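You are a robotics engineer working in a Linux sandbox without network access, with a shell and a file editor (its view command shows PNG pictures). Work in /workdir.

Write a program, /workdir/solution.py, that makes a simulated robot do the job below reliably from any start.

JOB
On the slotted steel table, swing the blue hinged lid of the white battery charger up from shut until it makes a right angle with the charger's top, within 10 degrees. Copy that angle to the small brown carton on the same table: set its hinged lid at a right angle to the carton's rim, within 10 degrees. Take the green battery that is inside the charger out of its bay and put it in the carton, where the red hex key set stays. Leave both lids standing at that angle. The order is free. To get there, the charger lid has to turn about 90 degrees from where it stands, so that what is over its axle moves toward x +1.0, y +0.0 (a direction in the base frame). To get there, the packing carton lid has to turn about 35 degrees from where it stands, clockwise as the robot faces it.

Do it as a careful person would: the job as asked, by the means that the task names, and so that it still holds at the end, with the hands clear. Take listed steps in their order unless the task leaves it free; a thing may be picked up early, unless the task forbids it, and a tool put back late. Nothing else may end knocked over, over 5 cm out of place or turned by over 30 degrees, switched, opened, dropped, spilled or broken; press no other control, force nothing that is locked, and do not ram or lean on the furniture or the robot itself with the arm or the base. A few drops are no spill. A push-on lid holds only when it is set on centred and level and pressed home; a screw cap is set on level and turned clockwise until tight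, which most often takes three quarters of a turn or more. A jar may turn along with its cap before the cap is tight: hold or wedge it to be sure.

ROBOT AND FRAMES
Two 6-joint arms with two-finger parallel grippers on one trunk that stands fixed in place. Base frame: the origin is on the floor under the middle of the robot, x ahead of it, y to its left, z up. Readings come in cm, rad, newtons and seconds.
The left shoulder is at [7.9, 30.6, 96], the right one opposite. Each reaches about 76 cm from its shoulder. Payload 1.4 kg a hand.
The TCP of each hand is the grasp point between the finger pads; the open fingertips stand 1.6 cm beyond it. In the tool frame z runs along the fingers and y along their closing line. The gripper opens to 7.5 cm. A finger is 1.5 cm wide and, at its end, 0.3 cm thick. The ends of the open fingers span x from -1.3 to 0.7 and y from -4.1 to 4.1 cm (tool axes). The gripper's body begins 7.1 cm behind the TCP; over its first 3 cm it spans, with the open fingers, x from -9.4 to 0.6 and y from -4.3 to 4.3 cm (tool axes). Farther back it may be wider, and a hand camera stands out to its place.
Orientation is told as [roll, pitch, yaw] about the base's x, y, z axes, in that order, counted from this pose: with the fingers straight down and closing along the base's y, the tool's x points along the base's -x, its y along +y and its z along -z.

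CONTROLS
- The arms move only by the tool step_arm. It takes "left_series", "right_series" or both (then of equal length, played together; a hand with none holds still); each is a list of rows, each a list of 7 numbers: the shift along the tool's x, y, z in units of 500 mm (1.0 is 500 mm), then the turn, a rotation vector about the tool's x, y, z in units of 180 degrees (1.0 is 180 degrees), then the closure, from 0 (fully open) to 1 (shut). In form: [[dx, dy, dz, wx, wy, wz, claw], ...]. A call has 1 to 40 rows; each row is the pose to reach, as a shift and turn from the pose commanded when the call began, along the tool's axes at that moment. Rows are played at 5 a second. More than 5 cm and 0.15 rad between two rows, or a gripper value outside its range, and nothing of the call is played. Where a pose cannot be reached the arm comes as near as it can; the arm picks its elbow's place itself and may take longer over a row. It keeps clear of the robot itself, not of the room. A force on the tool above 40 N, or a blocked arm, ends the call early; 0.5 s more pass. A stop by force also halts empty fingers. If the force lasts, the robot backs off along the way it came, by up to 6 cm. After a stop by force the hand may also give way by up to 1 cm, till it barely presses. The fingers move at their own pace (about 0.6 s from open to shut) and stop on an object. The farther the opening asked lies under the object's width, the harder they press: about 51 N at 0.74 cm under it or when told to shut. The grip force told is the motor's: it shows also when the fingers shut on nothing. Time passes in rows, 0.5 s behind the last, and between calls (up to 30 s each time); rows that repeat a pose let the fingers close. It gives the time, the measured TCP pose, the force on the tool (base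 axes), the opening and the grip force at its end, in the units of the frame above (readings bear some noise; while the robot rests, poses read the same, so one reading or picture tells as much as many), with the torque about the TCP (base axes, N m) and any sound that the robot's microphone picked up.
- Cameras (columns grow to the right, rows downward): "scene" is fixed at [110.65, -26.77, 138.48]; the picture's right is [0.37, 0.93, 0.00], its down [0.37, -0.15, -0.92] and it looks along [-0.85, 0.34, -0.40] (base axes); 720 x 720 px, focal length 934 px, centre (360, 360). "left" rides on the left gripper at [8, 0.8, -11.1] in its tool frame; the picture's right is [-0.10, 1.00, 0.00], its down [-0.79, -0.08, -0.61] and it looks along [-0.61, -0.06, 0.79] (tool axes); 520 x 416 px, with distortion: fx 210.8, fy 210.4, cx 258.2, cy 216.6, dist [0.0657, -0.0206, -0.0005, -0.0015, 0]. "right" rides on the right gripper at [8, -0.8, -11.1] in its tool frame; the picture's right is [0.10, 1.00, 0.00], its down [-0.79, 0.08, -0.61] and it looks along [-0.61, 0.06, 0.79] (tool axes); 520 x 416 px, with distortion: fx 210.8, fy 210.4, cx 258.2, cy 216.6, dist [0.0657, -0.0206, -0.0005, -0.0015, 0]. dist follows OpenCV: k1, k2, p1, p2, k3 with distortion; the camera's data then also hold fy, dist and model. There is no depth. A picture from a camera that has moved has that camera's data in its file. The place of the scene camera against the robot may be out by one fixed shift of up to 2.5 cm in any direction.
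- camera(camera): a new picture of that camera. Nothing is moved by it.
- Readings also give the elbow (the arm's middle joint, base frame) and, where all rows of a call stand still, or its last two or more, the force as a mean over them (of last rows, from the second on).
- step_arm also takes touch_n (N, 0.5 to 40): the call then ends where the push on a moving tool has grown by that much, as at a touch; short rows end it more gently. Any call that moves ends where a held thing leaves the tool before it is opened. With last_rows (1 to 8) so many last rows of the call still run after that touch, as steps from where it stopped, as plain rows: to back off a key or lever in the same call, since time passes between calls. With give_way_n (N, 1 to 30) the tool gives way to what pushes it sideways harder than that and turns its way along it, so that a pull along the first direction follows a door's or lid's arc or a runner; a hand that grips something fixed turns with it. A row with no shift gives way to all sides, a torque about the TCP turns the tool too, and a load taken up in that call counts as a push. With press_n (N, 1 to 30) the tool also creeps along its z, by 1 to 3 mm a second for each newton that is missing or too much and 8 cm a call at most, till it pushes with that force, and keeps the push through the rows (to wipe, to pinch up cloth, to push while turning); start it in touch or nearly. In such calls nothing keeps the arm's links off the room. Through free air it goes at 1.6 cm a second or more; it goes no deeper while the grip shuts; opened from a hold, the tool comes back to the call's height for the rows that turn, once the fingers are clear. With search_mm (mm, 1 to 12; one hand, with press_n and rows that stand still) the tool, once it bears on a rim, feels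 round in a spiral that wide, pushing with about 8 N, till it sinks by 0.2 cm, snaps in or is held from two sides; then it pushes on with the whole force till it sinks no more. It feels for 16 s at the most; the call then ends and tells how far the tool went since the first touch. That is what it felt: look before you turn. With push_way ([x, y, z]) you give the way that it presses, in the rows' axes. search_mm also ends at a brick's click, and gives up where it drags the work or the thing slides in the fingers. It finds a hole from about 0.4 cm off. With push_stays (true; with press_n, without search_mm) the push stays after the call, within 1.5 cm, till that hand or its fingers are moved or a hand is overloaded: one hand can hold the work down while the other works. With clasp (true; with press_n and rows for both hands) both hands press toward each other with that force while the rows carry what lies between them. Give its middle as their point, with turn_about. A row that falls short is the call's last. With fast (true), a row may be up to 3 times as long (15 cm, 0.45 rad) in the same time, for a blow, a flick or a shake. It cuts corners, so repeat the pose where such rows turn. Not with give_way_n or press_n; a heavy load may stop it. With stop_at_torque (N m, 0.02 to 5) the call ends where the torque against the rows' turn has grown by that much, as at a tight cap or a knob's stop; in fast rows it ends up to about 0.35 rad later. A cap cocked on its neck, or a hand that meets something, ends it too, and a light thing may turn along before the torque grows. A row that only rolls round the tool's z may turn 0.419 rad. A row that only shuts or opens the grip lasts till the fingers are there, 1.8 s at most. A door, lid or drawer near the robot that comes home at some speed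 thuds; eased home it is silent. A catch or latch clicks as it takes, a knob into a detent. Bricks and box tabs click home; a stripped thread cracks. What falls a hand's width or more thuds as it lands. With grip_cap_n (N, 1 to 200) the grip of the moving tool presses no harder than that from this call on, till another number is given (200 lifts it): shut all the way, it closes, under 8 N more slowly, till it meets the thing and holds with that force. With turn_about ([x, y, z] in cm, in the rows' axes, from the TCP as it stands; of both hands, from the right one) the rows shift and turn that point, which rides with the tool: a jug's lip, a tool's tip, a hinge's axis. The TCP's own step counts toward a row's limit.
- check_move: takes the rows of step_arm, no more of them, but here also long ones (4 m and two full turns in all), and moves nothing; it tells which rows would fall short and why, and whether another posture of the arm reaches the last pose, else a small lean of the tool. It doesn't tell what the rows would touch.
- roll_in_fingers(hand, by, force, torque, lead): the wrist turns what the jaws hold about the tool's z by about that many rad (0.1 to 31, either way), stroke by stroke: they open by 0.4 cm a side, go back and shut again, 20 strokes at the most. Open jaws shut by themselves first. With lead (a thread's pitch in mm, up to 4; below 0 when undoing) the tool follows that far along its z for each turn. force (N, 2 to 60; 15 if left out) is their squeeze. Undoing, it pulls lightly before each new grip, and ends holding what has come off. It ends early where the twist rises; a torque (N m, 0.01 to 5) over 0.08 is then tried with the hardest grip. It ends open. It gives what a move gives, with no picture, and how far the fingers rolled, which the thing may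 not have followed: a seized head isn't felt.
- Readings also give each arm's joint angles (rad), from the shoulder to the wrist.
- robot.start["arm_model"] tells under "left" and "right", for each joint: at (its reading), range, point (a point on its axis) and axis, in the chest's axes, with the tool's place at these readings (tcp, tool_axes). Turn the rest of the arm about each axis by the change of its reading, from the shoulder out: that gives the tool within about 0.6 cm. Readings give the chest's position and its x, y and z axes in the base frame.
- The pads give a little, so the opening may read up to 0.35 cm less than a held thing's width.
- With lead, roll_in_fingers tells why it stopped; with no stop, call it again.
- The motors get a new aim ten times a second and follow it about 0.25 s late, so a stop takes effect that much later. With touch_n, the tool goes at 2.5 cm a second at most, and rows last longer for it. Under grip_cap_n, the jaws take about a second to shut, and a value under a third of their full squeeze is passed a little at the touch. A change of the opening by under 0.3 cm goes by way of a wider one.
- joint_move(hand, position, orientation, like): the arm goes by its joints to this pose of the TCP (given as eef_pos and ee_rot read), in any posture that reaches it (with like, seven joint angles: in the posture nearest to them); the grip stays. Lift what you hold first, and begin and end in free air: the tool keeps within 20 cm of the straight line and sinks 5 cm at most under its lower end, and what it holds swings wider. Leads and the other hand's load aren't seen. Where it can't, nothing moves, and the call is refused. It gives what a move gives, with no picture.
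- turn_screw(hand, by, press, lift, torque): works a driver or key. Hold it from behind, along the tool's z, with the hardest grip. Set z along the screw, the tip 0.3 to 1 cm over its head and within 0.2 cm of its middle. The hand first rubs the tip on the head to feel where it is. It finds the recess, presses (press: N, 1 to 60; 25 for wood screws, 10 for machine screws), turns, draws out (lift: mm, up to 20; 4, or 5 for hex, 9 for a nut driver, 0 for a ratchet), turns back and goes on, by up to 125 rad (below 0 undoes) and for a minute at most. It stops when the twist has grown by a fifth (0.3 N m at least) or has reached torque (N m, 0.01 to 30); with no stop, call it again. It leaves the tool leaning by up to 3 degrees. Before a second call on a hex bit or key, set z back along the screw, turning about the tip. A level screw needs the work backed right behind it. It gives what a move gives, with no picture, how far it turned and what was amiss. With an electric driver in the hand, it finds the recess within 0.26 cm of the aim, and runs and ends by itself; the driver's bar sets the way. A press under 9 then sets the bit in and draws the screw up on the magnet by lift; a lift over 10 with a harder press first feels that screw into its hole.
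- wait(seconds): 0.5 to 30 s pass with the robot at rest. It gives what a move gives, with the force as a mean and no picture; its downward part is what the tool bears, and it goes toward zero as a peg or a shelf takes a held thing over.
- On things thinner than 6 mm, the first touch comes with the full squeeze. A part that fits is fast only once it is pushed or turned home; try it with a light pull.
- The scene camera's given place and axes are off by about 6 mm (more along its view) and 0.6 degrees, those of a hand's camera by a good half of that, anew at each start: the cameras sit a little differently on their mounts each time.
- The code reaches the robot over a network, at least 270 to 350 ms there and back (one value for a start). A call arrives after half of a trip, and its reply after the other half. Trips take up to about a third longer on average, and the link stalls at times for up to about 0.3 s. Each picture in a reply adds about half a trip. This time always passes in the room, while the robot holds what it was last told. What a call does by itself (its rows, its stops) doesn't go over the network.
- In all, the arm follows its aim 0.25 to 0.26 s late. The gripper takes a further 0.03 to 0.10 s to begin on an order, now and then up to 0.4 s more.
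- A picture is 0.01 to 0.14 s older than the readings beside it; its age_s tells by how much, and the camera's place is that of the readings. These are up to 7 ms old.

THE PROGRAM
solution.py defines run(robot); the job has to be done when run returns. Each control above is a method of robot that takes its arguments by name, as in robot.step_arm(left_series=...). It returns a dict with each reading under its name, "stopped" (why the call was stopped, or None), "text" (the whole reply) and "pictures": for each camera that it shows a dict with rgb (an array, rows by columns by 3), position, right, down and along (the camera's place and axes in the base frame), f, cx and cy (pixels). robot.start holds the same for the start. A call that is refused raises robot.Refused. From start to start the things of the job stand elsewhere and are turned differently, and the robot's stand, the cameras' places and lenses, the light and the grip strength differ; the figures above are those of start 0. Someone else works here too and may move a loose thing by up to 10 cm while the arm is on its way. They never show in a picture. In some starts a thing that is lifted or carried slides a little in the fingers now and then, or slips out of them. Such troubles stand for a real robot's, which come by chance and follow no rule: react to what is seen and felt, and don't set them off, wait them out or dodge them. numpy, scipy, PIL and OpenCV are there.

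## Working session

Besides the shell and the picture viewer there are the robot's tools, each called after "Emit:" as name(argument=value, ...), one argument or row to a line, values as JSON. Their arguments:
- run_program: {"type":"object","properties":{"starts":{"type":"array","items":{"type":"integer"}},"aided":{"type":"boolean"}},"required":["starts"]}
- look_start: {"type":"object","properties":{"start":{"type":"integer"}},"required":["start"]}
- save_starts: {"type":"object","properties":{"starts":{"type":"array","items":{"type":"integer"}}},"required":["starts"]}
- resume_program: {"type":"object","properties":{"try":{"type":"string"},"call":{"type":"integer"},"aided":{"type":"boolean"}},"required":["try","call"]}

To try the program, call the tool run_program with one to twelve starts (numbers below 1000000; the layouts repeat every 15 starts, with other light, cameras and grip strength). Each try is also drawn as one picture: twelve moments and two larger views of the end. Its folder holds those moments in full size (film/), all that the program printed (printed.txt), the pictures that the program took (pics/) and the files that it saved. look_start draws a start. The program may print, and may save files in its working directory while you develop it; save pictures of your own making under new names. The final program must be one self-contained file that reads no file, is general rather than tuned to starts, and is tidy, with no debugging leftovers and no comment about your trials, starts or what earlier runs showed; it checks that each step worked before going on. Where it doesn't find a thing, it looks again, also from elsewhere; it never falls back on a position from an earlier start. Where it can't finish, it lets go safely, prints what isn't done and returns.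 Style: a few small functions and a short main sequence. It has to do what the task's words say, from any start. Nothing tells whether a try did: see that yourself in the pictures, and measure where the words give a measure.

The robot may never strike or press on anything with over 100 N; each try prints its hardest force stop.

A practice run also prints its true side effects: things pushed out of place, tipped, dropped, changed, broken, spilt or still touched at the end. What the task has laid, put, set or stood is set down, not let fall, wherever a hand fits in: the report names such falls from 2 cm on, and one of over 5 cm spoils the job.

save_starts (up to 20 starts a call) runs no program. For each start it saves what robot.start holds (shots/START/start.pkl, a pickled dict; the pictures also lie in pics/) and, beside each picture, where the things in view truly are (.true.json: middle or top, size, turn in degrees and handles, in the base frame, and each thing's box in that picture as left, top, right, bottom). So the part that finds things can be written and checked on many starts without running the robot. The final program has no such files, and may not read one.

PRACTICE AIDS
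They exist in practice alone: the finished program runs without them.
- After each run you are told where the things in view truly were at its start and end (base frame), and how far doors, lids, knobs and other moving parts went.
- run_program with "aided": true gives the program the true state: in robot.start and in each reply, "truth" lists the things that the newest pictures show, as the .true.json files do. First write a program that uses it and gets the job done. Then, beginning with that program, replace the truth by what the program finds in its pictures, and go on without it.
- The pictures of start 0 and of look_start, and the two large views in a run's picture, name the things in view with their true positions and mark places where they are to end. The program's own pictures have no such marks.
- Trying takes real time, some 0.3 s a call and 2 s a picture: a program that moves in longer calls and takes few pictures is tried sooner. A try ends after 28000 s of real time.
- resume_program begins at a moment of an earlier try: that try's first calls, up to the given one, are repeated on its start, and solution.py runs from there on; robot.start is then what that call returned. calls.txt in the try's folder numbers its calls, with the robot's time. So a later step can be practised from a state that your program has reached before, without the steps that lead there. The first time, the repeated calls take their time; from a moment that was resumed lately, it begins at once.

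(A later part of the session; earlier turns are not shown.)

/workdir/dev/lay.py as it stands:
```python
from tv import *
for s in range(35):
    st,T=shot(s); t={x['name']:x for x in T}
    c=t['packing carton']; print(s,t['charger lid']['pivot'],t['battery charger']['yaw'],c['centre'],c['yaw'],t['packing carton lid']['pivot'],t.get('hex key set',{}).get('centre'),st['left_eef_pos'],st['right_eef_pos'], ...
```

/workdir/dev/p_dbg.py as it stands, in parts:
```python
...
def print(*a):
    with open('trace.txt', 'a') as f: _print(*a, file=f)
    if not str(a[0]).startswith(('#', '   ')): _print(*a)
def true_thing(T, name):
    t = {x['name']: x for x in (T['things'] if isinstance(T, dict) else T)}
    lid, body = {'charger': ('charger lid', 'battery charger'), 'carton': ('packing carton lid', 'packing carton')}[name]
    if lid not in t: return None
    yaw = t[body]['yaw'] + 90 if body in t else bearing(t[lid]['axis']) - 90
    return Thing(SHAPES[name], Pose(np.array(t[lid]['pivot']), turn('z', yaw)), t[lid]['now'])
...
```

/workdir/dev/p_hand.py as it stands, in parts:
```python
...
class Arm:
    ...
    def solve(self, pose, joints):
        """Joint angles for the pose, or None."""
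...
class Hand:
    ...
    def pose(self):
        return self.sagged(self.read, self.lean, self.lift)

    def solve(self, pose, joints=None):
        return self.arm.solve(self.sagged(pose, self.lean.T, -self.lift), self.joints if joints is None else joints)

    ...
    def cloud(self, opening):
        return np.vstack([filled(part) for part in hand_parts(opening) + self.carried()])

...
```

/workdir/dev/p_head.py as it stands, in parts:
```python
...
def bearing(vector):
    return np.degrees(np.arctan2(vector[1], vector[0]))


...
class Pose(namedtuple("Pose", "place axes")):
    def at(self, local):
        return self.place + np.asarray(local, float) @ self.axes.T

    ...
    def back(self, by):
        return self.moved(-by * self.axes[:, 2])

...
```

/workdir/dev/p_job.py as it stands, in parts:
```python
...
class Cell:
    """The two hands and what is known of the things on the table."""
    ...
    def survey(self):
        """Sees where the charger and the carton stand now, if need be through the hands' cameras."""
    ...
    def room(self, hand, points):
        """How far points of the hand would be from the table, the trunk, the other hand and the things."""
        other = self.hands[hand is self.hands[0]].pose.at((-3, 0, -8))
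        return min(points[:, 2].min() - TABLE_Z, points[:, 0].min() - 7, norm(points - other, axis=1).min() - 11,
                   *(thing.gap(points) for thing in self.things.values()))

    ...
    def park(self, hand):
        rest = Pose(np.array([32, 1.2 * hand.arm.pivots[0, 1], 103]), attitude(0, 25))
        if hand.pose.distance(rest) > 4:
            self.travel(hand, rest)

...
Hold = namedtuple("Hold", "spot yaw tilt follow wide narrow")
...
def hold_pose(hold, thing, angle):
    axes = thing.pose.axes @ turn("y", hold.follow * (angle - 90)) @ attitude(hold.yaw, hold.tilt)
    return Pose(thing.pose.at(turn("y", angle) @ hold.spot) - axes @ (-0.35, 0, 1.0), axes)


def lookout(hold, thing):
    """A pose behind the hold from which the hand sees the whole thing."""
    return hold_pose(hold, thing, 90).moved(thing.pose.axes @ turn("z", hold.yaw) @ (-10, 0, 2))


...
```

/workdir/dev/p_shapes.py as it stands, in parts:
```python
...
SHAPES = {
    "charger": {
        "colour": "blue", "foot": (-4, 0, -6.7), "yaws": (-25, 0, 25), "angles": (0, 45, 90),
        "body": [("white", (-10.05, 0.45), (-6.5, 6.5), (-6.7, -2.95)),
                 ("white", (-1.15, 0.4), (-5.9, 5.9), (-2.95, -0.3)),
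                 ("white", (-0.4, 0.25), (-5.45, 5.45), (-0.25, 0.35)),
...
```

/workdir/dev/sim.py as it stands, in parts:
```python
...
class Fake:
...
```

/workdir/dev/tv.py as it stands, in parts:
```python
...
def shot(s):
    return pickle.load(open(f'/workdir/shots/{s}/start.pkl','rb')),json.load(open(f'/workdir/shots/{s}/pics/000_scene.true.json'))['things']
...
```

```bash
cd /workdir/dev; cat p_dbg.py sim.py tv.py tr.sh show.py
```

```text
# ================================================================ development only
import pickle, time, traceback
np.set_printoptions(precision=2, suppress=True, linewidth=170)
LOG, LAST = [], {}
_print = print
def print(*a):
    with open('trace.txt', 'a') as f: _print(*a, file=f)
    if not str(a[0]).startswith(('#', '   ')): _print(*a)
def true_thing(T, name):
    t = {x['name']: x for x in (T['things'] if isinstance(T, dict) else T)}
    lid, body = {'charger': ('charger lid', 'battery charger'), 'carton': ('packing carton lid', 'packing carton')}[name]
    if lid not in t: return None
    yaw = t[body]['yaw'] + 90 if body in t else bearing(t[lid]['axis']) - 90
    return Thing(SHAPES[name], Pose(np.array(t[lid]['pivot']), turn('z', yaw)), t[lid]['now'])
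class Spy:
    def __init__(s, robot): s.r, s.start, s.Refused = robot, robot.start, robot.Refused
    def camera(s, **k):
        r = s.r.camera(**k); LAST.update(cam=k['camera'], reply=r, n=LAST.get('n', 0) + 1); return r
    def step_arm(s, **k):
        r = s.r.step_arm(**k); LAST.update(t=r['t'], n=LAST.get('n', 0) + 1, step=r)
        if r['stopped'] or 'reach' in r['text']: print('   !!', r['stopped'], [l for l in r['text'].split('\n') if 'reach' in l])
        for l in r['text'].split('\n'):
            if 'sound' in l or 'heard' in l: print('   ..', l)
        return r
    def __getattr__(s, k): return getattr(s.r, k)
def wrap(cls, name, after):
    f = getattr(cls, name)
    def g(self, *a, **k):
        out = f(self, *a, **k); after(self, out, *a, **k); return out
    setattr(cls, name, g)
def keep(view, **more):
    view.n = LAST['n']
    LOG.append(dict(n=LAST['n'], cam=LAST['cam'], pic=LAST['reply']['pictures'][LAST['cam']], truth=LAST['reply'].get('truth'), camera=tuple(view.camera), free=view.free, fits=[], **more))
def after_look(h, view):
    keep(view, pose=tuple(h.pose), opening=h.opening)
    print(f"#{LAST['n']} t={LAST.get('t')} look {h.side} at", h.pose.place, 'lean', np.degrees(spin_of(h.lean)), 'sag', h.pose.place - h.read.place)
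def after_sight(c, thing, name, view):
    if name == 'battery':
        T = [(x['centre'], x.get('yaw'), x.get('tilt')) for x in LOG[-1]['truth'] or [] if x['name'] == 'rechargeable battery']
        ch = c.things['charger']; LOG[-1]['fits'].append(('charger', tuple(ch.pose), ch.angle))
        if thing: LOG[-1]['battery'] = thing.pose.at(thing.shape['label'])
        print(f"#{view.n}   {LOG[-1]['cam']} battery", *((thing.pose.place, 'standing' if thing.shape is STANDING else f'lying {bearing(thing.pose.axes[:, 0]):.0f}', 'charger', ch.pose.place, f'{ch.angle:.1f}') if thing else ['NOT SEEN']), '| true', T); return
    T = LOG[-1]['truth'] and true_thing(LOG[-1]['truth'], name)
    if not thing: print(f"#{view.n}   {LOG[-1]['cam']} {name} NOT SEEN"); return
    _, hits, count = snap(view, thing)
    LOG[-1]['fits'].append((name, tuple(thing.pose), thing.angle))
    s = f"#{view.n}   {LOG[-1]['cam']} {name} {thing.pose.place} yaw {bearing(thing.pose.axes[:, 0]):.1f} angle {thing.angle:.1f} {hits}/{count}"
    if T: s += f"  | true {T.pose.place} yaw {bearing(T.pose.axes[:, 0]):.1f} angle {T.angle}"
    if name == 'carton' and c.keys: s += f' keys {c.keys[2]}'
    print(s)
def after_move(h, out, poses, pace, free=True):
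    r = LAST['step']
    print(f"#{LAST['n']} t={LAST['t']} move {h.side} pace {pace} to", poses[-1].place, 'err', h.pose.place - poses[-1].place, 'F', r[h.side + '_ft_force'], 'open', h.opening)
wrap(Hand, 'look', after_look); wrap(Cell, 'overview', lambda c, v: keep(v)); wrap(Cell, 'sight', after_sight); wrap(Hand, 'move', after_move)
wrap(Hand, 'grip', lambda h, out, *a: print(f"#{LAST['n']} grip {h.side}", a, '->', h.opening, LAST['step'][h.side + '_gripper_force']))
wrap(Cell, 'choose', lambda c, out, *a, **k: print('   chose', out[0].side, tuple(out[1])))
_run = run
def run(robot):
    try: _run(Spy(robot))
    except Exception: print(traceback.format_exc())
    finally: pickle.dump(LOG, open('log.pkl', 'wb'))
"""offline planner check: perfect arms, true things"""
from tv import *
import traceback
camera_mount=lambda *a: Pose(np.array([8,0,-11.1]),np.eye(3))
class Fake:
    Refused=KeyError
    def __init__(s,st):
        s.start=st; s.r=dict(st); s.arm={k:Arm(st,k) for k in('left','right')}; s.worst={}
    def step_arm(s,**k):
        side='left' if 'left_series' in k else 'right'; rows=np.array(k[side+'_series']); h=s.cell.hands[side=='left']; a=s.arm[side]
        r=s.r; r[side+'_opening']=max(7.5*(1-rows[-1,6]),2.5 if k.get('grip_cap_n',0)==30 or h.load and k.get("grip_cap_n")!=200 else 3.5 if rows[-1,6]==1 else 0); r['text']=''
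        return r
def fmove(self,poses,pace,free=True):
    q=self.joints; f=self.robot; cloud=self.cloud(self.opening); w=9
    for p in between([self.pose,*poses],pace):
        q=self.solve(p,q)
        if q is None: raise Trouble('cannot reach')
        if pace==2.5: w=min(w,f.cell.room(self,p.at(cloud))); f.minx=min(f.minx,p.at(cloud)[:,0].min())
    if pace==2.5: f.out.append(f'{self.side[0]}{w:.1f}')
    qq=np.zeros(7); qq[Arm.JOINTS]=q; f.r[self.side+'_joint angles']=qq; self.note(f.r); self.aim=self.read
Hand.move=fmove
class V:
    def cover(s,*a): return 0
Hand.look=lambda s:V(); Cell.overview=lambda s:V()
def sight(s,name,view):
    if name=='battery':
        ch=s.things['charger']; s.things[name]=Thing(STANDING,Pose(ch.pose.at(BAYS[0]) if s.let_go_at is None else s.let_go_at,ch.pose.axes)); return s.things[name]
    s.things.setdefault(name,s.robot.true[name])
    if name=='carton': s.things['keys']=Thing({'body':[('red',(-14,0),(1,6),(-6,-2.9))],'lid':[]},s.things[name].pose)
    return s.things[name]
Cell.sight=sight
_i=Cell.__init__
def init(s,r): r.cell=s; _i(s,r)
Cell.__init__=init
_c=Cell.choose
def choose(s,hands,options,poses_of,*a):
    h,o=_c(s,hands,options,poses_of,*a); m=min(s.room(h,p.at(h.cloud(a[0]))) for p in poses_of(o))
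    s.robot.out.append(f"<{h.side[0]} {(o.spot[1],o.yaw,o.tilt) if isinstance(o,Hold) else o} {m:.1f}>"); return h,o
Cell.choose=choose
if __name__=='__main__':
  rng=np.random.default_rng(int(sys.argv[2])); D=float(sys.argv[1])
  for s in range(15):
    st,T=shot(s); f=Fake(st); f.out=[]; f.minx=99; f.true={n:true_thing(T,n) for n in SHAPES}
    a=rng.uniform(0,6.28); d=D*np.array([np.cos(a),np.sin(a)]); f.true['carton']=f.true['carton'].shifted(np.r_[d,0,0,0,0,0]); t0=time.time()
    print=lambda *a: f.out.append(a[0]) if a[0]!='Done:' else 0
    try: run(f)
    except Trouble as e: f.out.append('TROUBLE '+str(e))
    del print; print(s,d if D else '',*f.out,f'minx {f.minx:.0f}',f'{time.time()-t0:.0f}s')
import pickle,json,glob,sys,time
exec(open('/workdir/dev/clean.py').read())
from mont import mont
np.set_printoptions(precision=2,suppress=True,linewidth=170)
src=open('/workdir/dev/p_dbg.py').read(); exec(src[src.index('def true_thing'):src.index('class Spy')])
def draw(v,things,s=2,pad=15,crop=False):
    im=np.clip(v.rgb,0,255).astype(np.uint8)[:,:,::-1]
    im=cv2.resize(im,None,fx=s,fy=s,interpolation=cv2.INTER_CUBIC); allp=[]
    for th in things:
        pts,n,c,_=outline(v,th)
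        if not len(pts): continue
        px=v.project(pts); o=borders(v,px,n,c,3); allp.append(px)
        for p,nn,oo in zip(px,n,o):
            cv2.circle(im,tuple(np.round((p+.5)*s-.5).astype(int)),2,(0,0,255) if not abs(oo)<1.2 else (0,255,0),-1)
    if crop and allp:
        a=np.vstack(allp); lo=np.maximum(a.min(0)-pad,0)*s; hi=(a.max(0)+pad)*s
        im=im[int(lo[1]):int(hi[1]),int(lo[0]):int(hi[0])]
    return im
def fitto(im,w,h):
    k=min(w/im.shape[1],h/im.shape[0]); return cv2.resize(im,None,fx=k,fy=k,interpolation=cv2.INTER_AREA)
def shot(s):
    return pickle.load(open(f'/workdir/shots/{s}/start.pkl','rb')),json.load(open(f'/workdir/shots/{s}/pics/000_scene.true.json'))['things']
def runlog(k): return pickle.load(open(glob.glob(f'/workdir/runs/{int(k):03d}_*/log.pkl')[0],'rb'))
def lview(e):
    v=View(e['pic'],Pose(*e['camera'])); v.free=e['free']; return v
def lfits(e): return [Thing(SHAPES[n],Pose(*p),a) for n,p,a in e['fits']]
#!/bin/sh
# trace of a run without the plain moves
f=$(ls -d /workdir/runs/$(printf %03d $1)_*)/trace.txt
if [ "$2" = all ]; then cat $f; else grep -v "pace 2.5\|pace 1.5" $f; fi | tr -s ' ' | sed 's/\[ /[/g;s/ \]/]/g' | cut -c1-170
from tv import *
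L=runlog(sys.argv[1]); want=[int(a) for a in sys.argv[2:]]; ims=[]
for e in L:
    if (e['n'] in want) if want else e['cam']!='scene':
        v=lview(e); im=draw(v,lfits(e))
        if 'battery' in e: cv2.polylines(im,[cv2.convexHull(np.round(v.project(e['battery'])*2+.5).astype(np.int32))],True,(255,0,255),2)
        im=fitto(im,*((780,624) if want and len(want)<=4 else (470,376))); cv2.putText(im,f"#{e['n']}",(4,18),0,.6,(0,255,255),2); ims.append(im)
mont(ims,2 if want and len(want)<=4 else 4,'/tmp/m.png')
```

```bash
cd /workdir/dev; nproc; time python3 sim.py 0 0 | cut -c1-330
```

```text
2
Done: standing the charger's lid upright
Done: standing the carton's lid upright
Done: putting the battery in the carton
Done: clearing the hands
0  <r (0, 0, 46) 0.3> r1.9 r4.0 r3.2 <r (0, 55, (-0.6, 0, 1.8)) 0.3> r2.6 <r (0, 30, (-9, -4, -5.8)) 1.6> r1.9 r6.9 l2.0 <r (9.3, -48, 57) 1.7> r8.7 r3.2 r3.2 r8.0 minx 16 15s
Done: standing the charger's lid upright
Done: standing the carton's lid upright
Done: putting the battery in the carton
Done: clearing the hands
1  <r (0, 0, 46) 0.3> r3.1 r4.0 r3.2 <r (0, 55, (-0.6, 0, 1.8)) 0.3> r2.6 <r (0, 0, (-7, -4, -5.8)) 2.1> r2.9 r5.6 l1.9 <l (9.3, -48, 57) 1.1> l1.1 l1.1 l1.1 l1.1 minx 8 13s
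Done: standing the charger's lid upright
Done: standing the carton's lid upright
Done: putting the battery in the carton
Done: clearing the hands
2  <r (0, 0, 46) 0.3> r1.7 r4.0 r3.2 <r (0, 55, (-0.6, 0, 1.8)) 0.3> r2.6 <r (0, 0, (-9, -4, -5.8)) 1.5> r3.1 r6.5 l1.2 <l (9.3, -60, 45) 1.5> l4.6 l2.7 l2.8 l4.0 minx 15 17s
Done: standing the charger's lid upright
Done: standing the carton's lid upright
Done: putting the battery in the carton
Done: clearing the hands
3  <r (0, 0, 46) 0.3> r1.9 r4.0 r3.2 <r (0, 55, (-0.6, 0, 1.8)) 0.3> r2.6 <r (0, 15, (-7, -4, -5.8)) 2.4> r2.1 r5.8 l1.8 <l (9.3, -48, 57) 1.7> l9.0 l3.2 l3.2 l6.4 minx 16 6s
Done: standing the charger's lid upright
Done: standing the carton's lid upright
Done: putting the battery in the carton
Done: clearing the hands
4  <r (0, 0, 46) 0.3> r1.8 r4.0 r3.2 <r (0, 55, (-0.6, 0, 1.8)) 0.3> r2.6 <r (0, 15, (-7, -4, -5.8)) 2.5> r2.5 r6.4 l1.8 <l (9.3, -48, 57) 1.7> l9.0 l3.2 l3.2 l6.6 minx 16 6s
Done: standing the charger's lid upright
Done: standing the carton's lid upright
Done: putting the battery in the carton
Done: clearing the hands
5  <r (0, 0, 46) 0.3> r1.8 r4.0 r3.2 <r (0, 55, (-0.6, 0, 1.8)) 0.3> r2.6 <r (0, 0, (-7, -4, -5.8)) 2.5> r2.9 r6.9 l1.9 <l (9.3, -48, 57) 1.7> l9.0 l3.2 l3.2 l8.0 minx 16 4s
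Done: standing the charger's lid upright
Done: standing the carton's lid upright
Done: putting the battery in the carton
Done: clearing the hands
6  <r (0, 0, 46) 0.3> r1.8 r4.0 r3.2 <r (0, 55, (-0.6, 0, 1.8)) 0.3> r2.6 <r (0, 0, (-7, -4, -5.8)) 2.5> r2.9 r6.6 l1.9 <l (9.3, -48, 57) 1.7> l9.0 l3.2 l3.2 l8.0 minx 16 5s
Done: standing the charger's lid upright
Done: standing the carton's lid upright
Done: putting the battery in the carton
Done: clearing the hands
7  <r (0, 0, 46) 0.3> r1.9 r4.0 r3.2 <r (0, 55, (-0.6, 0, 1.8)) 0.3> r2.6 <r (0, 0, (-7, -4, -5.8)) 2.5> r2.9 r6.7 l2.0 <l (9.3, -48, 57) 1.7> l9.0 l3.2 l3.2 l8.0 minx 16 4s
Done: standing the charger's lid upright
Done: standing the carton's lid upright
Done: putting the battery in the carton
Done: clearing the hands
8  <r (0, 0, 46) 0.3> r1.8 r4.0 r3.2 <r (0, 55, (-0.6, 0, 1.8)) 0.3> r2.6 <r (0, 15, (-9, -4, -5.8)) 1.6> r2.0 r7.5 l1.4 <l (9.3, -60, 45) 1.5> l7.6 l2.7 l2.8 l5.8 minx 16 11s
Done: standing the charger's lid upright
Done: standing the carton's lid upright
Done: putting the battery in the carton
Done: clearing the hands
9  <r (0, 0, 46) 0.3> r1.9 r4.0 r3.2 <r (0, 55, (-0.6, 0, 1.8)) 0.3> r2.6 <r (0, 30, (-7, -4, -5.8)) 2.5> r2.6 r6.1 l1.9 <r (9.3, -48, 57) 1.7> r9.0 r3.2 r3.2 r8.0 minx 16 6s
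Done: standing the charger's lid upright
Done: standing the carton's lid upright
Done: putting the battery in the carton
Done: clearing the hands
10  <r (0, 0, 46) 0.3> r1.6 r4.0 r3.2 <r (0, 55, (-0.6, 0, 1.8)) 0.3> r2.6 <r (0, 0, (-7, -4, -5.8)) 2.5> r3.1 r6.4 l3.8 <l (9.3, -48, 57) 1.7> l9.0 l3.2 l3.2 l7.6 minx 16 5s
stand_lid: no hand reaches there
stand_lid: no hand reaches there
stand_lid: no hand reaches there
stand_lid: no hand reaches there
check_lid: no hand reaches there
check_lid: no hand reaches there
Done: standing the charger's lid upright
Not done: standing the carton's lid upright
Done: putting the battery in the carton
Done: clearing the hands
11  <r (0, 0, 46) 0.3> r1.9 r4.0 r3.2 <r (0, 55, (-0.6, 0, 1.8)) 0.3> r2.6 <r (0, 0, (-7, -4, -5.8)) 2.5> r2.9 r6.5 l2.0 minx 16 8s
Done: standing the charger's lid upright
Done: standing the carton's lid upright
Done: putting the battery in the carton
Done: clearing the hands
12  <r (0, 0, 46) 0.3> r3.2 r4.0 r3.2 <r (0, 55, (-0.6, 0, 1.8)) 0.3> r2.6 <r (0, 0, (-7, -4, -5.8)) 2.5> r1.8 r6.5 l-0.1 <l (9.3, -48, 57) 1.7> l4.5 l3.2 l3.2 l4.5 minx 11 7s
Done: standing the charger's lid upright
Done: standing the carton's lid upright
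Done: putting the battery in the carton
Done: clearing the hands
13  <r (0, 0, 46) 0.3> r1.8 r4.0 r3.2 <r (0, 55, (-0.6, 0, 1.8)) 0.3> r2.6 <r (0, 0, (-7, -4, -5.8)) 2.5> r1.8 r6.1 l-0.1 <l (9.3, -48, 57) 1.7> l6.3 l3.2 l3.2 l5.3 minx 13 7s
Done: standing the charger's lid upright
Done: standing the carton's lid upright
Done: putting the battery in the carton
Done: clearing the hands
14  <r (0, 0, 46) 0.3> r1.7 r4.0 r3.2 <r (0, 55, (-0.6, 0, 1.8)) 0.3> r2.6 <r (0, 0, (-7, -4, -5.8)) 2.5> r1.8 r6.4 l0.8 <l (9.3, -48, 57) 1.7> l9.0 l3.2 l3.2 l7.2 minx 16 5s
real	2m1.415s
user	2m0.323s
sys	0m0.907s
```

View /workdir/shots/11/pics/000_scene.png

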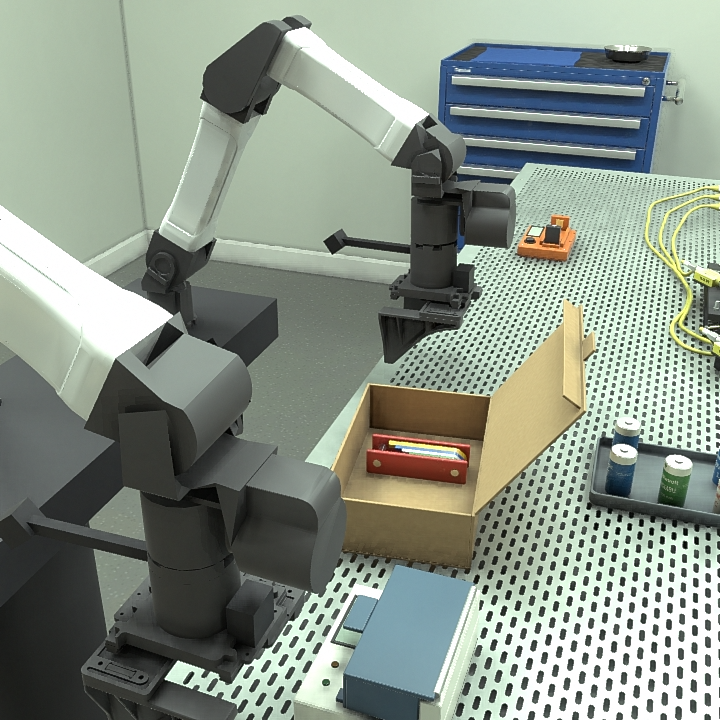

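```bash
cd /workdir/dev; cat > t3.py <<'EOF'
from sim import *
for s in map(int,sys.argv[1:]):
    st,T=shot(s); f=Fake(st); f.out=[]; f.minx=99; f.true={n:true_thing(T,n) for n in SHAPES}
    c=Cell(f); c.survey(); th=c.things['carton']; print(s,th.pose.place,bearing(th.pose.axes[:,0]))
    for hand in c.hands:
        c.park(hand)
    for hand in c.hands:
      for end in (1,-1):
        for yaw in (0,15,30,42,-15,-30,-42):
          row=''
          for tilt in (33,45,57,70):
            hold=Hold((-8.5, 9.3 * end, 0), -90 * end + yaw, tilt, 0.8, 7.5, 1.0)
            poses=[lookout(hold,th)]+[hold_pose(hold, th, a).back(by) for a in (th.angle, 90) for by in (5, 0)]
            row+=f' | {tilt}:'
            for p in poses:
                q=hand.solve(p)
                row+=' --- ' if q is None else f' {np.minimum(q-hand.arm.low,hand.arm.high-q).min():.2f}'
          if '0.' in row: print(hand.side[0],end,yaw,row)
EOF
python3 t3.py 11; python3 - <<'EOF'
import pickle,numpy as np
st=pickle.load(open('/workdir/shots/0/start.pkl','rb'))
print(np.round(st['arm_model']['right']['range'],2))
EOF
python3 lay.py 2>/dev/null | head -20
```

```text
11 [56.4  4.3 91.1] 8.0
r -1 -15  | 33: ---  ---  ---  ---  ---  | 45: ---  ---  ---  ---  ---  | 57: ---  ---  ---  ---  ---  | 70: 0.03 ---  ---  0.08 0.13
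r -1 -30  | 33: ---  ---  ---  ---  ---  | 45: 0.40 ---  ---  ---  0.03 | 57: 0.40 ---  ---  0.47 0.51 | 70: 0.21 ---  ---  0.29 0.36
r -1 -42  | 33: 0.32 ---  ---  ---  ---  | 45: 0.68 ---  ---  0.45 0.40 | 57: 0.58 ---  ---  0.65 0.70 | 70: 0.44 ---  ---  0.52 0.59
l 1 0  | 33: ---  ---  ---  ---  ---  | 45: ---  ---  ---  ---  ---  | 57: ---  ---  ---  ---  0.28 | 70: ---  ---  ---  0.02 0.05
l 1 15  | 33: 0.10 ---  ---  ---  0.04 | 45: 0.32 ---  ---  0.31 0.48 | 57: 0.30 ---  ---  0.37 0.42 | 70: 0.08 ---  ---  0.16 0.23
l 1 30  | 33: 0.39 ---  ---  0.17 0.34 | 45: 0.66 ---  ---  0.62 0.75 | 57: 0.49 ---  ---  0.57 0.63 | 70: 0.32 0.35 0.39 0.42 0.50
l 1 42  | 33: 0.53 ---  ---  0.32 0.46 | 45: 0.83 ---  ---  0.76 0.87 | 57: 0.71 ---  ---  0.79 0.83 | 70: 0.60 0.57 0.62 0.69 0.75
[[-2.58  3.02]
 [-1.54  2.06]
 [ 0.    0.  ]
 [ 0.03  3.05]
 [-1.54  1.54]
 [ 0.03  3.11]
 [-2.06  2.06]]
0 [60.0, -17.0, 91.7] -90.0 [48.6, 13.2, 88.0] 30.0 [45.1, 19.3, 91.1] [45.6, 11.5, 86.7] [37.85, 40.97, 88.62] [39.8, -30.29, 88.46] [ 0.    0.01 96.01] [110.65 -26.77 138.48]
1 [55.0, -22.0, 91.7] -90.0 [42.0, 1.8, 88.0] -19.0 [44.3, 8.4, 91.1] [38.7, 3.0, 86.7] [39.55, 30.0, 88.6] [39.76, -29.77, 88.47] [ 0.01 -0.02 96.01] [103.74 -30.66 134.08]
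2 [60.0, -17.0, 91.7] -90.0 [50.5, 17.7, 88.0] 4.0 [50.0, 24.7, 91.1] [47.0, 17.4, 86.7] [37.94, 40.81, 88.48] [39.76, -29.84, 88.31] [-0.01 -0.01 96.  ] [122.72  -6.44 130.68]
3 [65.0, -17.0, 91.7] -90.0 [57.0, 3.5, 88.0] -11.0 [58.4, 10.4, 91.1] [53.6, 4.2, 86.7] [39.7, 29.93, 88.49] [39.48, -30.14, 88.48] [-0.   -0.   95.99] [116.   -37.45 136.41]
4 [65.0, -17.0, 91.7] -90.0 [55.3, 3.8, 88.0] -15.0 [57.1, 10.6, 91.1] [51.9, 4.7, 86.7] [39.62, 30.09, 88.48] [39.65, -29.72, 88.4] [ 0.01 -0.03 96.  ] [121.28 -15.48 138.37]
5 [60.0, -27.0, 91.7] -90.0 [48.8, -5.8, 88.0] -63.0 [55.1, -2.7, 91.1] [47.2, -2.7, 86.7] [39.74, 30.27, 88.51] [39.71, -30.03, 88.42] [ 0.01  0.01 96.  ] [105.31 -86.34 149.85]
6 [60.0, -22.0, 91.7] -90.0 [48.3, 5.3, 88.0] -66.0 [54.7, 8.1, 91.1] [46.9, 8.5, 86.7] [39.76, 30.16, 88.54] [39.69, -30.29, 88.43] [ 0.01  0.   96.03] [ 98.3  -53.81 124.86]
7 [60.0, -22.0, 91.7] -90.0 [50.2, 1.9, 88.0] -48.0 [55.4, 6.6, 91.1] [47.9, 4.5, 86.7] [39.75, 30.17, 88.58] [39.87, -30.24, 88.47] [-0.   -0.01 96.02] [ 86.01 -59.35 139.57]
8 [65.0, -22.0, 91.7] -90.0 [55.8, 10.1, 88.0] 2.0 [55.6, 17.1, 91.1] [52.3, 10.0, 86.7] [39.6, 30.18, 88.63] [39.73, -29.75, 88.42] [ 0.01 -0.   96.01] [117.36 -27.71 137.74]
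9 [65.0, -27.0, 91.7] -90.0 [53.6, -8.0, 88.0] -6.0 [54.4, -1.0, 91.1] [50.1, -7.6, 86.7] [39.77, 30.0, 88.56] [39.76, -30.09, 88.47] [ 0. -0. 96.] [121.14   1.46 137.54]
10 [65.0, -17.0, 91.7] -90.0 [53.7, 12.2, 88.0] -24.0 [56.5, 18.6, 91.1] [50.5, 13.6, 86.7] [30.62, 30.23, 88.45] [39.73, -29.87, 88.24] [ 0.   -0.02 96.01] [112.9  -43.04 134.2 ]
11 [60.0, -22.0, 91.7] -90.0 [49.5, 3.4, 88.0] -82.0 [56.4, 4.3, 91.1] [49.0, 6.9, 86.7] [39.69, 29.97, 88.65] [39.8, -30.13, 88.47] [-0.01 -0.01 95.99] [ 68.81 -68.44 139.94]
12 [55.0, -22.0, 91.7] -90.0 [45.2, 11.4, 88.0] -24.0 [48.0, 17.8, 91.1] [42.0, 12.8, 86.7] [49.78, 30.02, 88.82] [39.91, -29.75, 88.46] [-0.    0.01 95.99] [113.09 -24.61 125.49]
13 [60.0, -22.0, 91.7] -90.0 [47.3, 8.7, 88.0] -20.0 [49.6, 15.3, 91.1] [44.0, 9.9, 86.7] [39.44, 30.19, 89.26] [39.72, -30.05, 88.43] [ 0.   -0.   95.99] [115.91  -0.99 133.26]
14 [65.0, -27.0, 91.7] -90.0 [51.4, 7.2, 88.0] -26.0 [54.4, 13.5, 91.1] [48.0, 8.8, 86.7] [39.92, 29.99, 88.58] [39.71, -29.7, 88.32] [ 0.01 -0.01 95.99] [119.99 -20.23 125.04]
15 [60.0, -17.0, 91.7] -90.0 [48.6, 13.2, 88.0] 30.0 [45.1, 19.3, 91.1] [45.6, 11.5, 86.7] [37.81, 40.77, 88.58] [39.82, -29.97, 88.46] [-0.01  0.   95.99] [ 75.92 -64.17 136.13]
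16 [55.0, -22.0, 91.7] -90.0 [42.0, 1.8, 88.0] -19.0 [44.3, 8.4, 91.1] [38.7, 3.0, 86.7] [39.7, 29.89, 88.63] [39.75, -30.08, 88.43] [ 0.02 -0.   96.  ] [108.4  -24.79 127.25]
17 [60.0, -17.0, 91.7] -90.0 [50.5, 17.7, 88.0] 4.0 [50.0, 24.7, 91.1] [47.0, 17.4, 86.7] [37.88, 40.88, 88.5] [39.79, -30.29, 88.36] [-0.   -0.02 96.  ] [ 93.26 -55.97 136.  ]
18 [65.0, -17.0, 91.7] -90.0 [57.0, 3.5, 88.0] -11.0 [58.4, 10.4, 91.1] [53.6, 4.2, 86.7] [39.73, 30.04, 88.56] [39.44, -30.0, 88.51] [-0.01  0.   95.98] [128.74  12.44 121.23]
19 [65.0, -17.0, 91.7] -90.0 [55.3, 3.8, 88.0] -15.0 [57.1, 10.6, 91.1] [51.9, 4.7, 86.7] [39.65, 30.09, 88.57] [39.74, -29.98, 88.53] [-0.  0. 96.] [125.43  14.39 126.  ]
```

```bash
cd /workdir/dev; cat > t3.py <<'EOF'
from sim import *
for s in map(int,sys.argv[1:]):
    st,T=shot(s); f=Fake(st); f.out=[]; f.minx=99; f.true={n:true_thing(T,n) for n in SHAPES}
    c=Cell(f); c.survey(); th=c.things['carton']; print(s,th.pose.place,bearing(th.pose.axes[:,0]))
    for hand in c.hands:
        c.park(hand)
    for hand in c.hands:
      cl=hand.cloud(7.5)
      for end in (1,-1):
        for yaw in (-42,-30,-15,0,15,30,42):
          row=''
          for tilt in (45,57,70):
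            hold=Hold((-8.5, 9.3 * end, 0), -90 * end + yaw, tilt, 0.8, 7.5, 1.0)
            poses=[lookout(hold,th)]+[hold_pose(hold, th, a).back(by) for a in (th.angle, 90) for by in (0,)]
            row+=f' | {tilt}:'
            for p in poses:
                q=hand.solve(p)
                row+='  ------ ' if q is None else f' {np.minimum(q-hand.arm.low,hand.arm.high-q).min():.2f}/{c.room(hand,p.at(cl)):.1f}'
          if row.count('/')>4: print(hand.side[0],end,yaw,row)
EOF
python3 t3.py 0 1 3 5 14
```

```text
0 [45.1 19.3 91.1] 119.99999999999999
r 1 -30  | 45:  ------   ------   ------  | 57: 0.22/1.5  ------  0.52/-0.1 | 70: 0.29/-0.3 0.07/-0.5 0.40/-0.1
r 1 -15  | 45: 0.51/1.8  ------  0.53/0.5 | 57: 0.66/1.7 0.36/-1.5 0.78/0.5 | 70: 0.47/-0.0 0.33/0.3 0.64/0.1
r 1 0  | 45: 0.78/4.0  ------  0.74/0.8 | 57: 0.90/3.9 0.62/-0.4 1.02/0.8 | 70: 0.78/2.3 0.61/1.3 0.93/0.7
r 1 15  | 45: 0.92/8.0  ------  0.84/1.0 | 57: 1.02/7.9 0.75/0.7 1.19/0.9 | 70: 0.76/6.5 0.91/2.5 1.09/0.9
r 1 30  | 45: 0.94/10.6  ------  0.85/1.5 | 57: 1.00/10.7 0.74/1.6 1.14/1.3 | 70: 0.73/9.8 1.14/2.3 1.07/1.2
r 1 42  | 45: 0.88/10.0  ------  0.81/1.9 | 57: 0.83/9.9 0.65/1.7 0.92/1.9 | 70: 0.74/9.8 1.06/2.2 0.86/1.8
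l 1 -42  | 45: 0.66/1.6 0.31/1.7 0.88/-0.0 | 57: 0.59/1.5 0.10/1.6 0.65/-0.1 | 70: 0.38/-0.3  ------  0.41/-0.1
l 1 -30  | 45: 0.55/1.6 0.36/1.7 0.88/-0.1 | 57: 0.66/1.5 0.17/1.5 0.72/-0.1 | 70: 0.41/-0.3  ------  0.48/-0.1
l 1 -15  | 45: 0.33/1.8 0.45/1.8 0.72/0.5 | 57: 0.38/1.7 0.30/1.5 0.68/0.5 | 70: 0.27/-0.0 0.14/2.0 0.47/0.1
l 1 0  | 45: 0.06/4.0 0.59/1.8 0.48/0.8 | 57:  ------  0.49/1.6 0.53/0.8 | 70:  ------  0.39/2.2 0.29/0.7
l 1 15  | 45:  ------  0.64/1.9 0.18/1.0 | 57:  ------  0.48/1.9 0.15/0.9 | 70:  ------  0.24/2.5 0.01/0.9
1 [44.3  8.4 91.1] 71.0
r 1 15  | 45:  ------   ------  0.26/1.0 | 57: 0.10/-0.2  ------  0.53/0.9 | 70: 0.18/-2.0  ------  0.34/0.9
r 1 30  | 45: 0.46/0.0  ------  0.61/1.5 | 57: 0.60/-0.1  ------  0.73/1.3 | 70: 0.39/-1.9 0.19/0.2 0.56/1.2
r 1 42  | 45: 0.70/1.2  ------  0.79/1.9 | 57: 0.76/1.1  ------  0.90/1.9 | 70: 0.60/-0.6 0.55/1.1 0.78/1.8
l 1 -42  | 45: 0.53/2.5 0.15/1.7 0.78/-0.0 | 57: 0.38/2.5 0.03/1.6 0.63/-0.1 | 70: 0.13/2.6 0.00/1.6 0.47/-0.1
l 1 -30  | 45: 0.65/4.1 0.30/1.7 0.90/-0.1 | 57: 0.61/4.1 0.24/1.5 0.67/-0.1 | 70: 0.40/4.2 0.23/1.9 0.42/-0.1
l 1 -15  | 45: 0.72/3.4 0.53/1.8 0.87/0.5 | 57: 0.55/3.3 0.46/1.5 0.63/0.5 | 70: 0.33/1.7 0.21/2.0 0.38/0.1
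l 1 0  | 45: 0.68/0.7 0.73/1.8 0.89/0.8 | 57: 0.59/0.6 0.49/1.6 0.65/0.8 | 70: 0.37/-1.2 0.26/2.2 0.41/0.7
l 1 15  | 45: 0.54/-0.1 0.78/1.9 0.87/1.0 | 57: 0.64/-0.2 0.58/1.9 0.74/0.9 | 70: 0.39/-2.0 0.37/2.5 0.50/0.9
l 1 30  | 45: 0.31/0.0 0.88/1.9 0.70/1.5 | 57: 0.34/-0.1 0.71/1.8 0.66/1.3 | 70: 0.26/-1.9 0.54/2.3 0.44/1.2
l 1 42  | 45: 0.09/1.2 0.75/1.4 0.50/1.9 | 57: 0.03/1.1 0.85/1.7 0.54/1.9 | 70:  ------  0.72/2.2 0.30/1.8
3 [58.4 10.4 91.1] 79.0
r 1 15  | 45: 0.34/8.4  ------   ------  | 57: 0.68/8.2  ------  0.40/0.9 | 70: 0.51/8.0  ------  0.66/0.9
r 1 30  | 45: 0.71/10.6  ------  0.03/1.5 | 57: 0.93/10.7  ------  0.70/1.3 | 70: 0.82/9.8  ------  0.95/1.2
r 1 42  | 45: 0.85/10.0  ------  0.27/1.9 | 57: 1.18/9.9  ------  0.81/1.9 | 70: 1.01/9.8  ------  1.16/1.8
l 1 -42  | 45: 0.67/2.5 0.23/1.7 0.79/-0.0 | 57: 0.50/2.5 0.16/1.6 0.66/-0.1 | 70: 0.32/2.6 0.18/1.6 0.53/-0.1
l 1 -30  | 45: 0.85/4.1 0.39/1.7 0.95/-0.1 | 57: 0.74/4.1 0.37/1.5 0.87/-0.1 | 70: 0.60/4.2 0.41/1.9 0.79/-0.1
l 1 -15  | 45: 0.93/6.0 0.61/1.8 1.01/0.5 | 57: 0.76/6.1 0.65/1.5 1.02/0.5 | 70: 0.51/6.2 0.61/2.0 0.76/0.1
l 1 0  | 45: 0.90/7.8 0.84/1.8 0.99/0.8 | 57: 0.79/7.9 0.88/1.6 1.04/0.8 | 70: 0.54/8.0 0.64/2.2 0.78/0.7
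l 1 15  | 45: 0.77/9.3 1.05/1.9 0.89/1.0 | 57: 0.82/9.4 0.97/1.9 0.98/0.9 | 70: 0.66/9.6 0.75/2.5 0.87/0.9
l 1 30  | 45: 0.51/10.6 0.89/1.9 0.71/1.5 | 57: 0.60/10.7 1.12/1.8 0.74/1.3 | 70: 0.38/9.8 0.93/2.3 0.58/1.2
l 1 42  | 45: 0.22/10.0 0.72/1.4 0.49/1.9 | 57: 0.32/9.9 0.92/1.7 0.60/1.9 | 70: 0.27/9.8 0.90/2.2 0.39/1.8
5 [55.1 -2.7 91.1] 26.999999999999993
l 1 -15  | 45: 0.30/6.0  ------  0.48/0.5 | 57: 0.29/6.1  ------  0.40/0.5 | 70: 0.07/6.2  ------  0.22/0.1
l 1 0  | 45: 0.64/7.8  ------  0.75/0.8 | 57: 0.47/7.9 0.26/1.6 0.61/0.8 | 70: 0.29/8.0 0.20/2.2 0.48/0.7
l 1 15  | 45: 0.86/9.3  ------  0.90/1.0 | 57: 0.75/9.4 0.50/1.9 0.87/0.9 | 70: 0.64/9.6 0.49/2.5 0.79/0.9
l 1 30  | 45: 0.95/10.6 0.15/1.9 0.96/1.5 | 57: 0.89/10.7 0.76/1.8 1.15/1.3 | 70: 0.62/9.8 0.79/2.3 0.93/1.2
l 1 42  | 45: 0.94/10.0 0.11/1.4 0.96/1.9 | 57: 0.90/9.9 0.77/1.7 1.21/1.9 | 70: 0.64/9.8 1.04/2.2 0.94/1.8
14 [54.4 13.5 91.1] 64.0
r 1 42  | 45: 0.42/4.7  ------   ------  | 57: 0.79/4.7  ------  0.38/1.9 | 70: 0.64/5.0  ------  0.78/1.8
l 1 -42  | 45: 0.27/2.5 0.08/1.7 0.56/-0.0 | 57: 0.25/2.5  ------  0.36/-0.1 | 70: 0.02/2.6  ------  0.14/-0.1
l 1 -30  | 45: 0.52/4.1 0.17/1.7 0.68/-0.1 | 57: 0.34/4.1 0.02/1.5 0.51/-0.1 | 70: 0.11/4.2  ------  0.34/-0.1
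l 1 -15  | 45: 0.74/6.0 0.33/1.8 0.87/0.5 | 57: 0.58/6.1 0.26/1.5 0.76/0.5 | 70: 0.40/6.2 0.25/2.0 0.65/0.1
l 1 0  | 45: 0.85/7.8 0.54/1.8 1.02/0.8 | 57: 0.66/7.9 0.53/1.6 0.85/0.8 | 70: 0.42/8.0 0.56/2.2 0.60/0.7
l 1 15  | 45: 0.86/9.3 0.76/1.9 1.02/1.0 | 57: 0.65/9.4 0.81/1.9 0.85/0.9 | 70: 0.41/8.7 0.69/2.5 0.59/0.9
l 1 30  | 45: 0.77/10.4 0.85/1.9 0.96/1.5 | 57: 0.76/10.3 1.02/1.8 0.90/1.3 | 70: 0.52/8.6 0.77/2.3 0.65/1.2
l 1 42  | 45: 0.62/10.0 0.74/1.4 0.85/1.9 | 57: 0.66/9.9 1.02/1.7 0.84/1.9 | 70: 0.44/9.0 0.89/2.2 0.70/1.8
```

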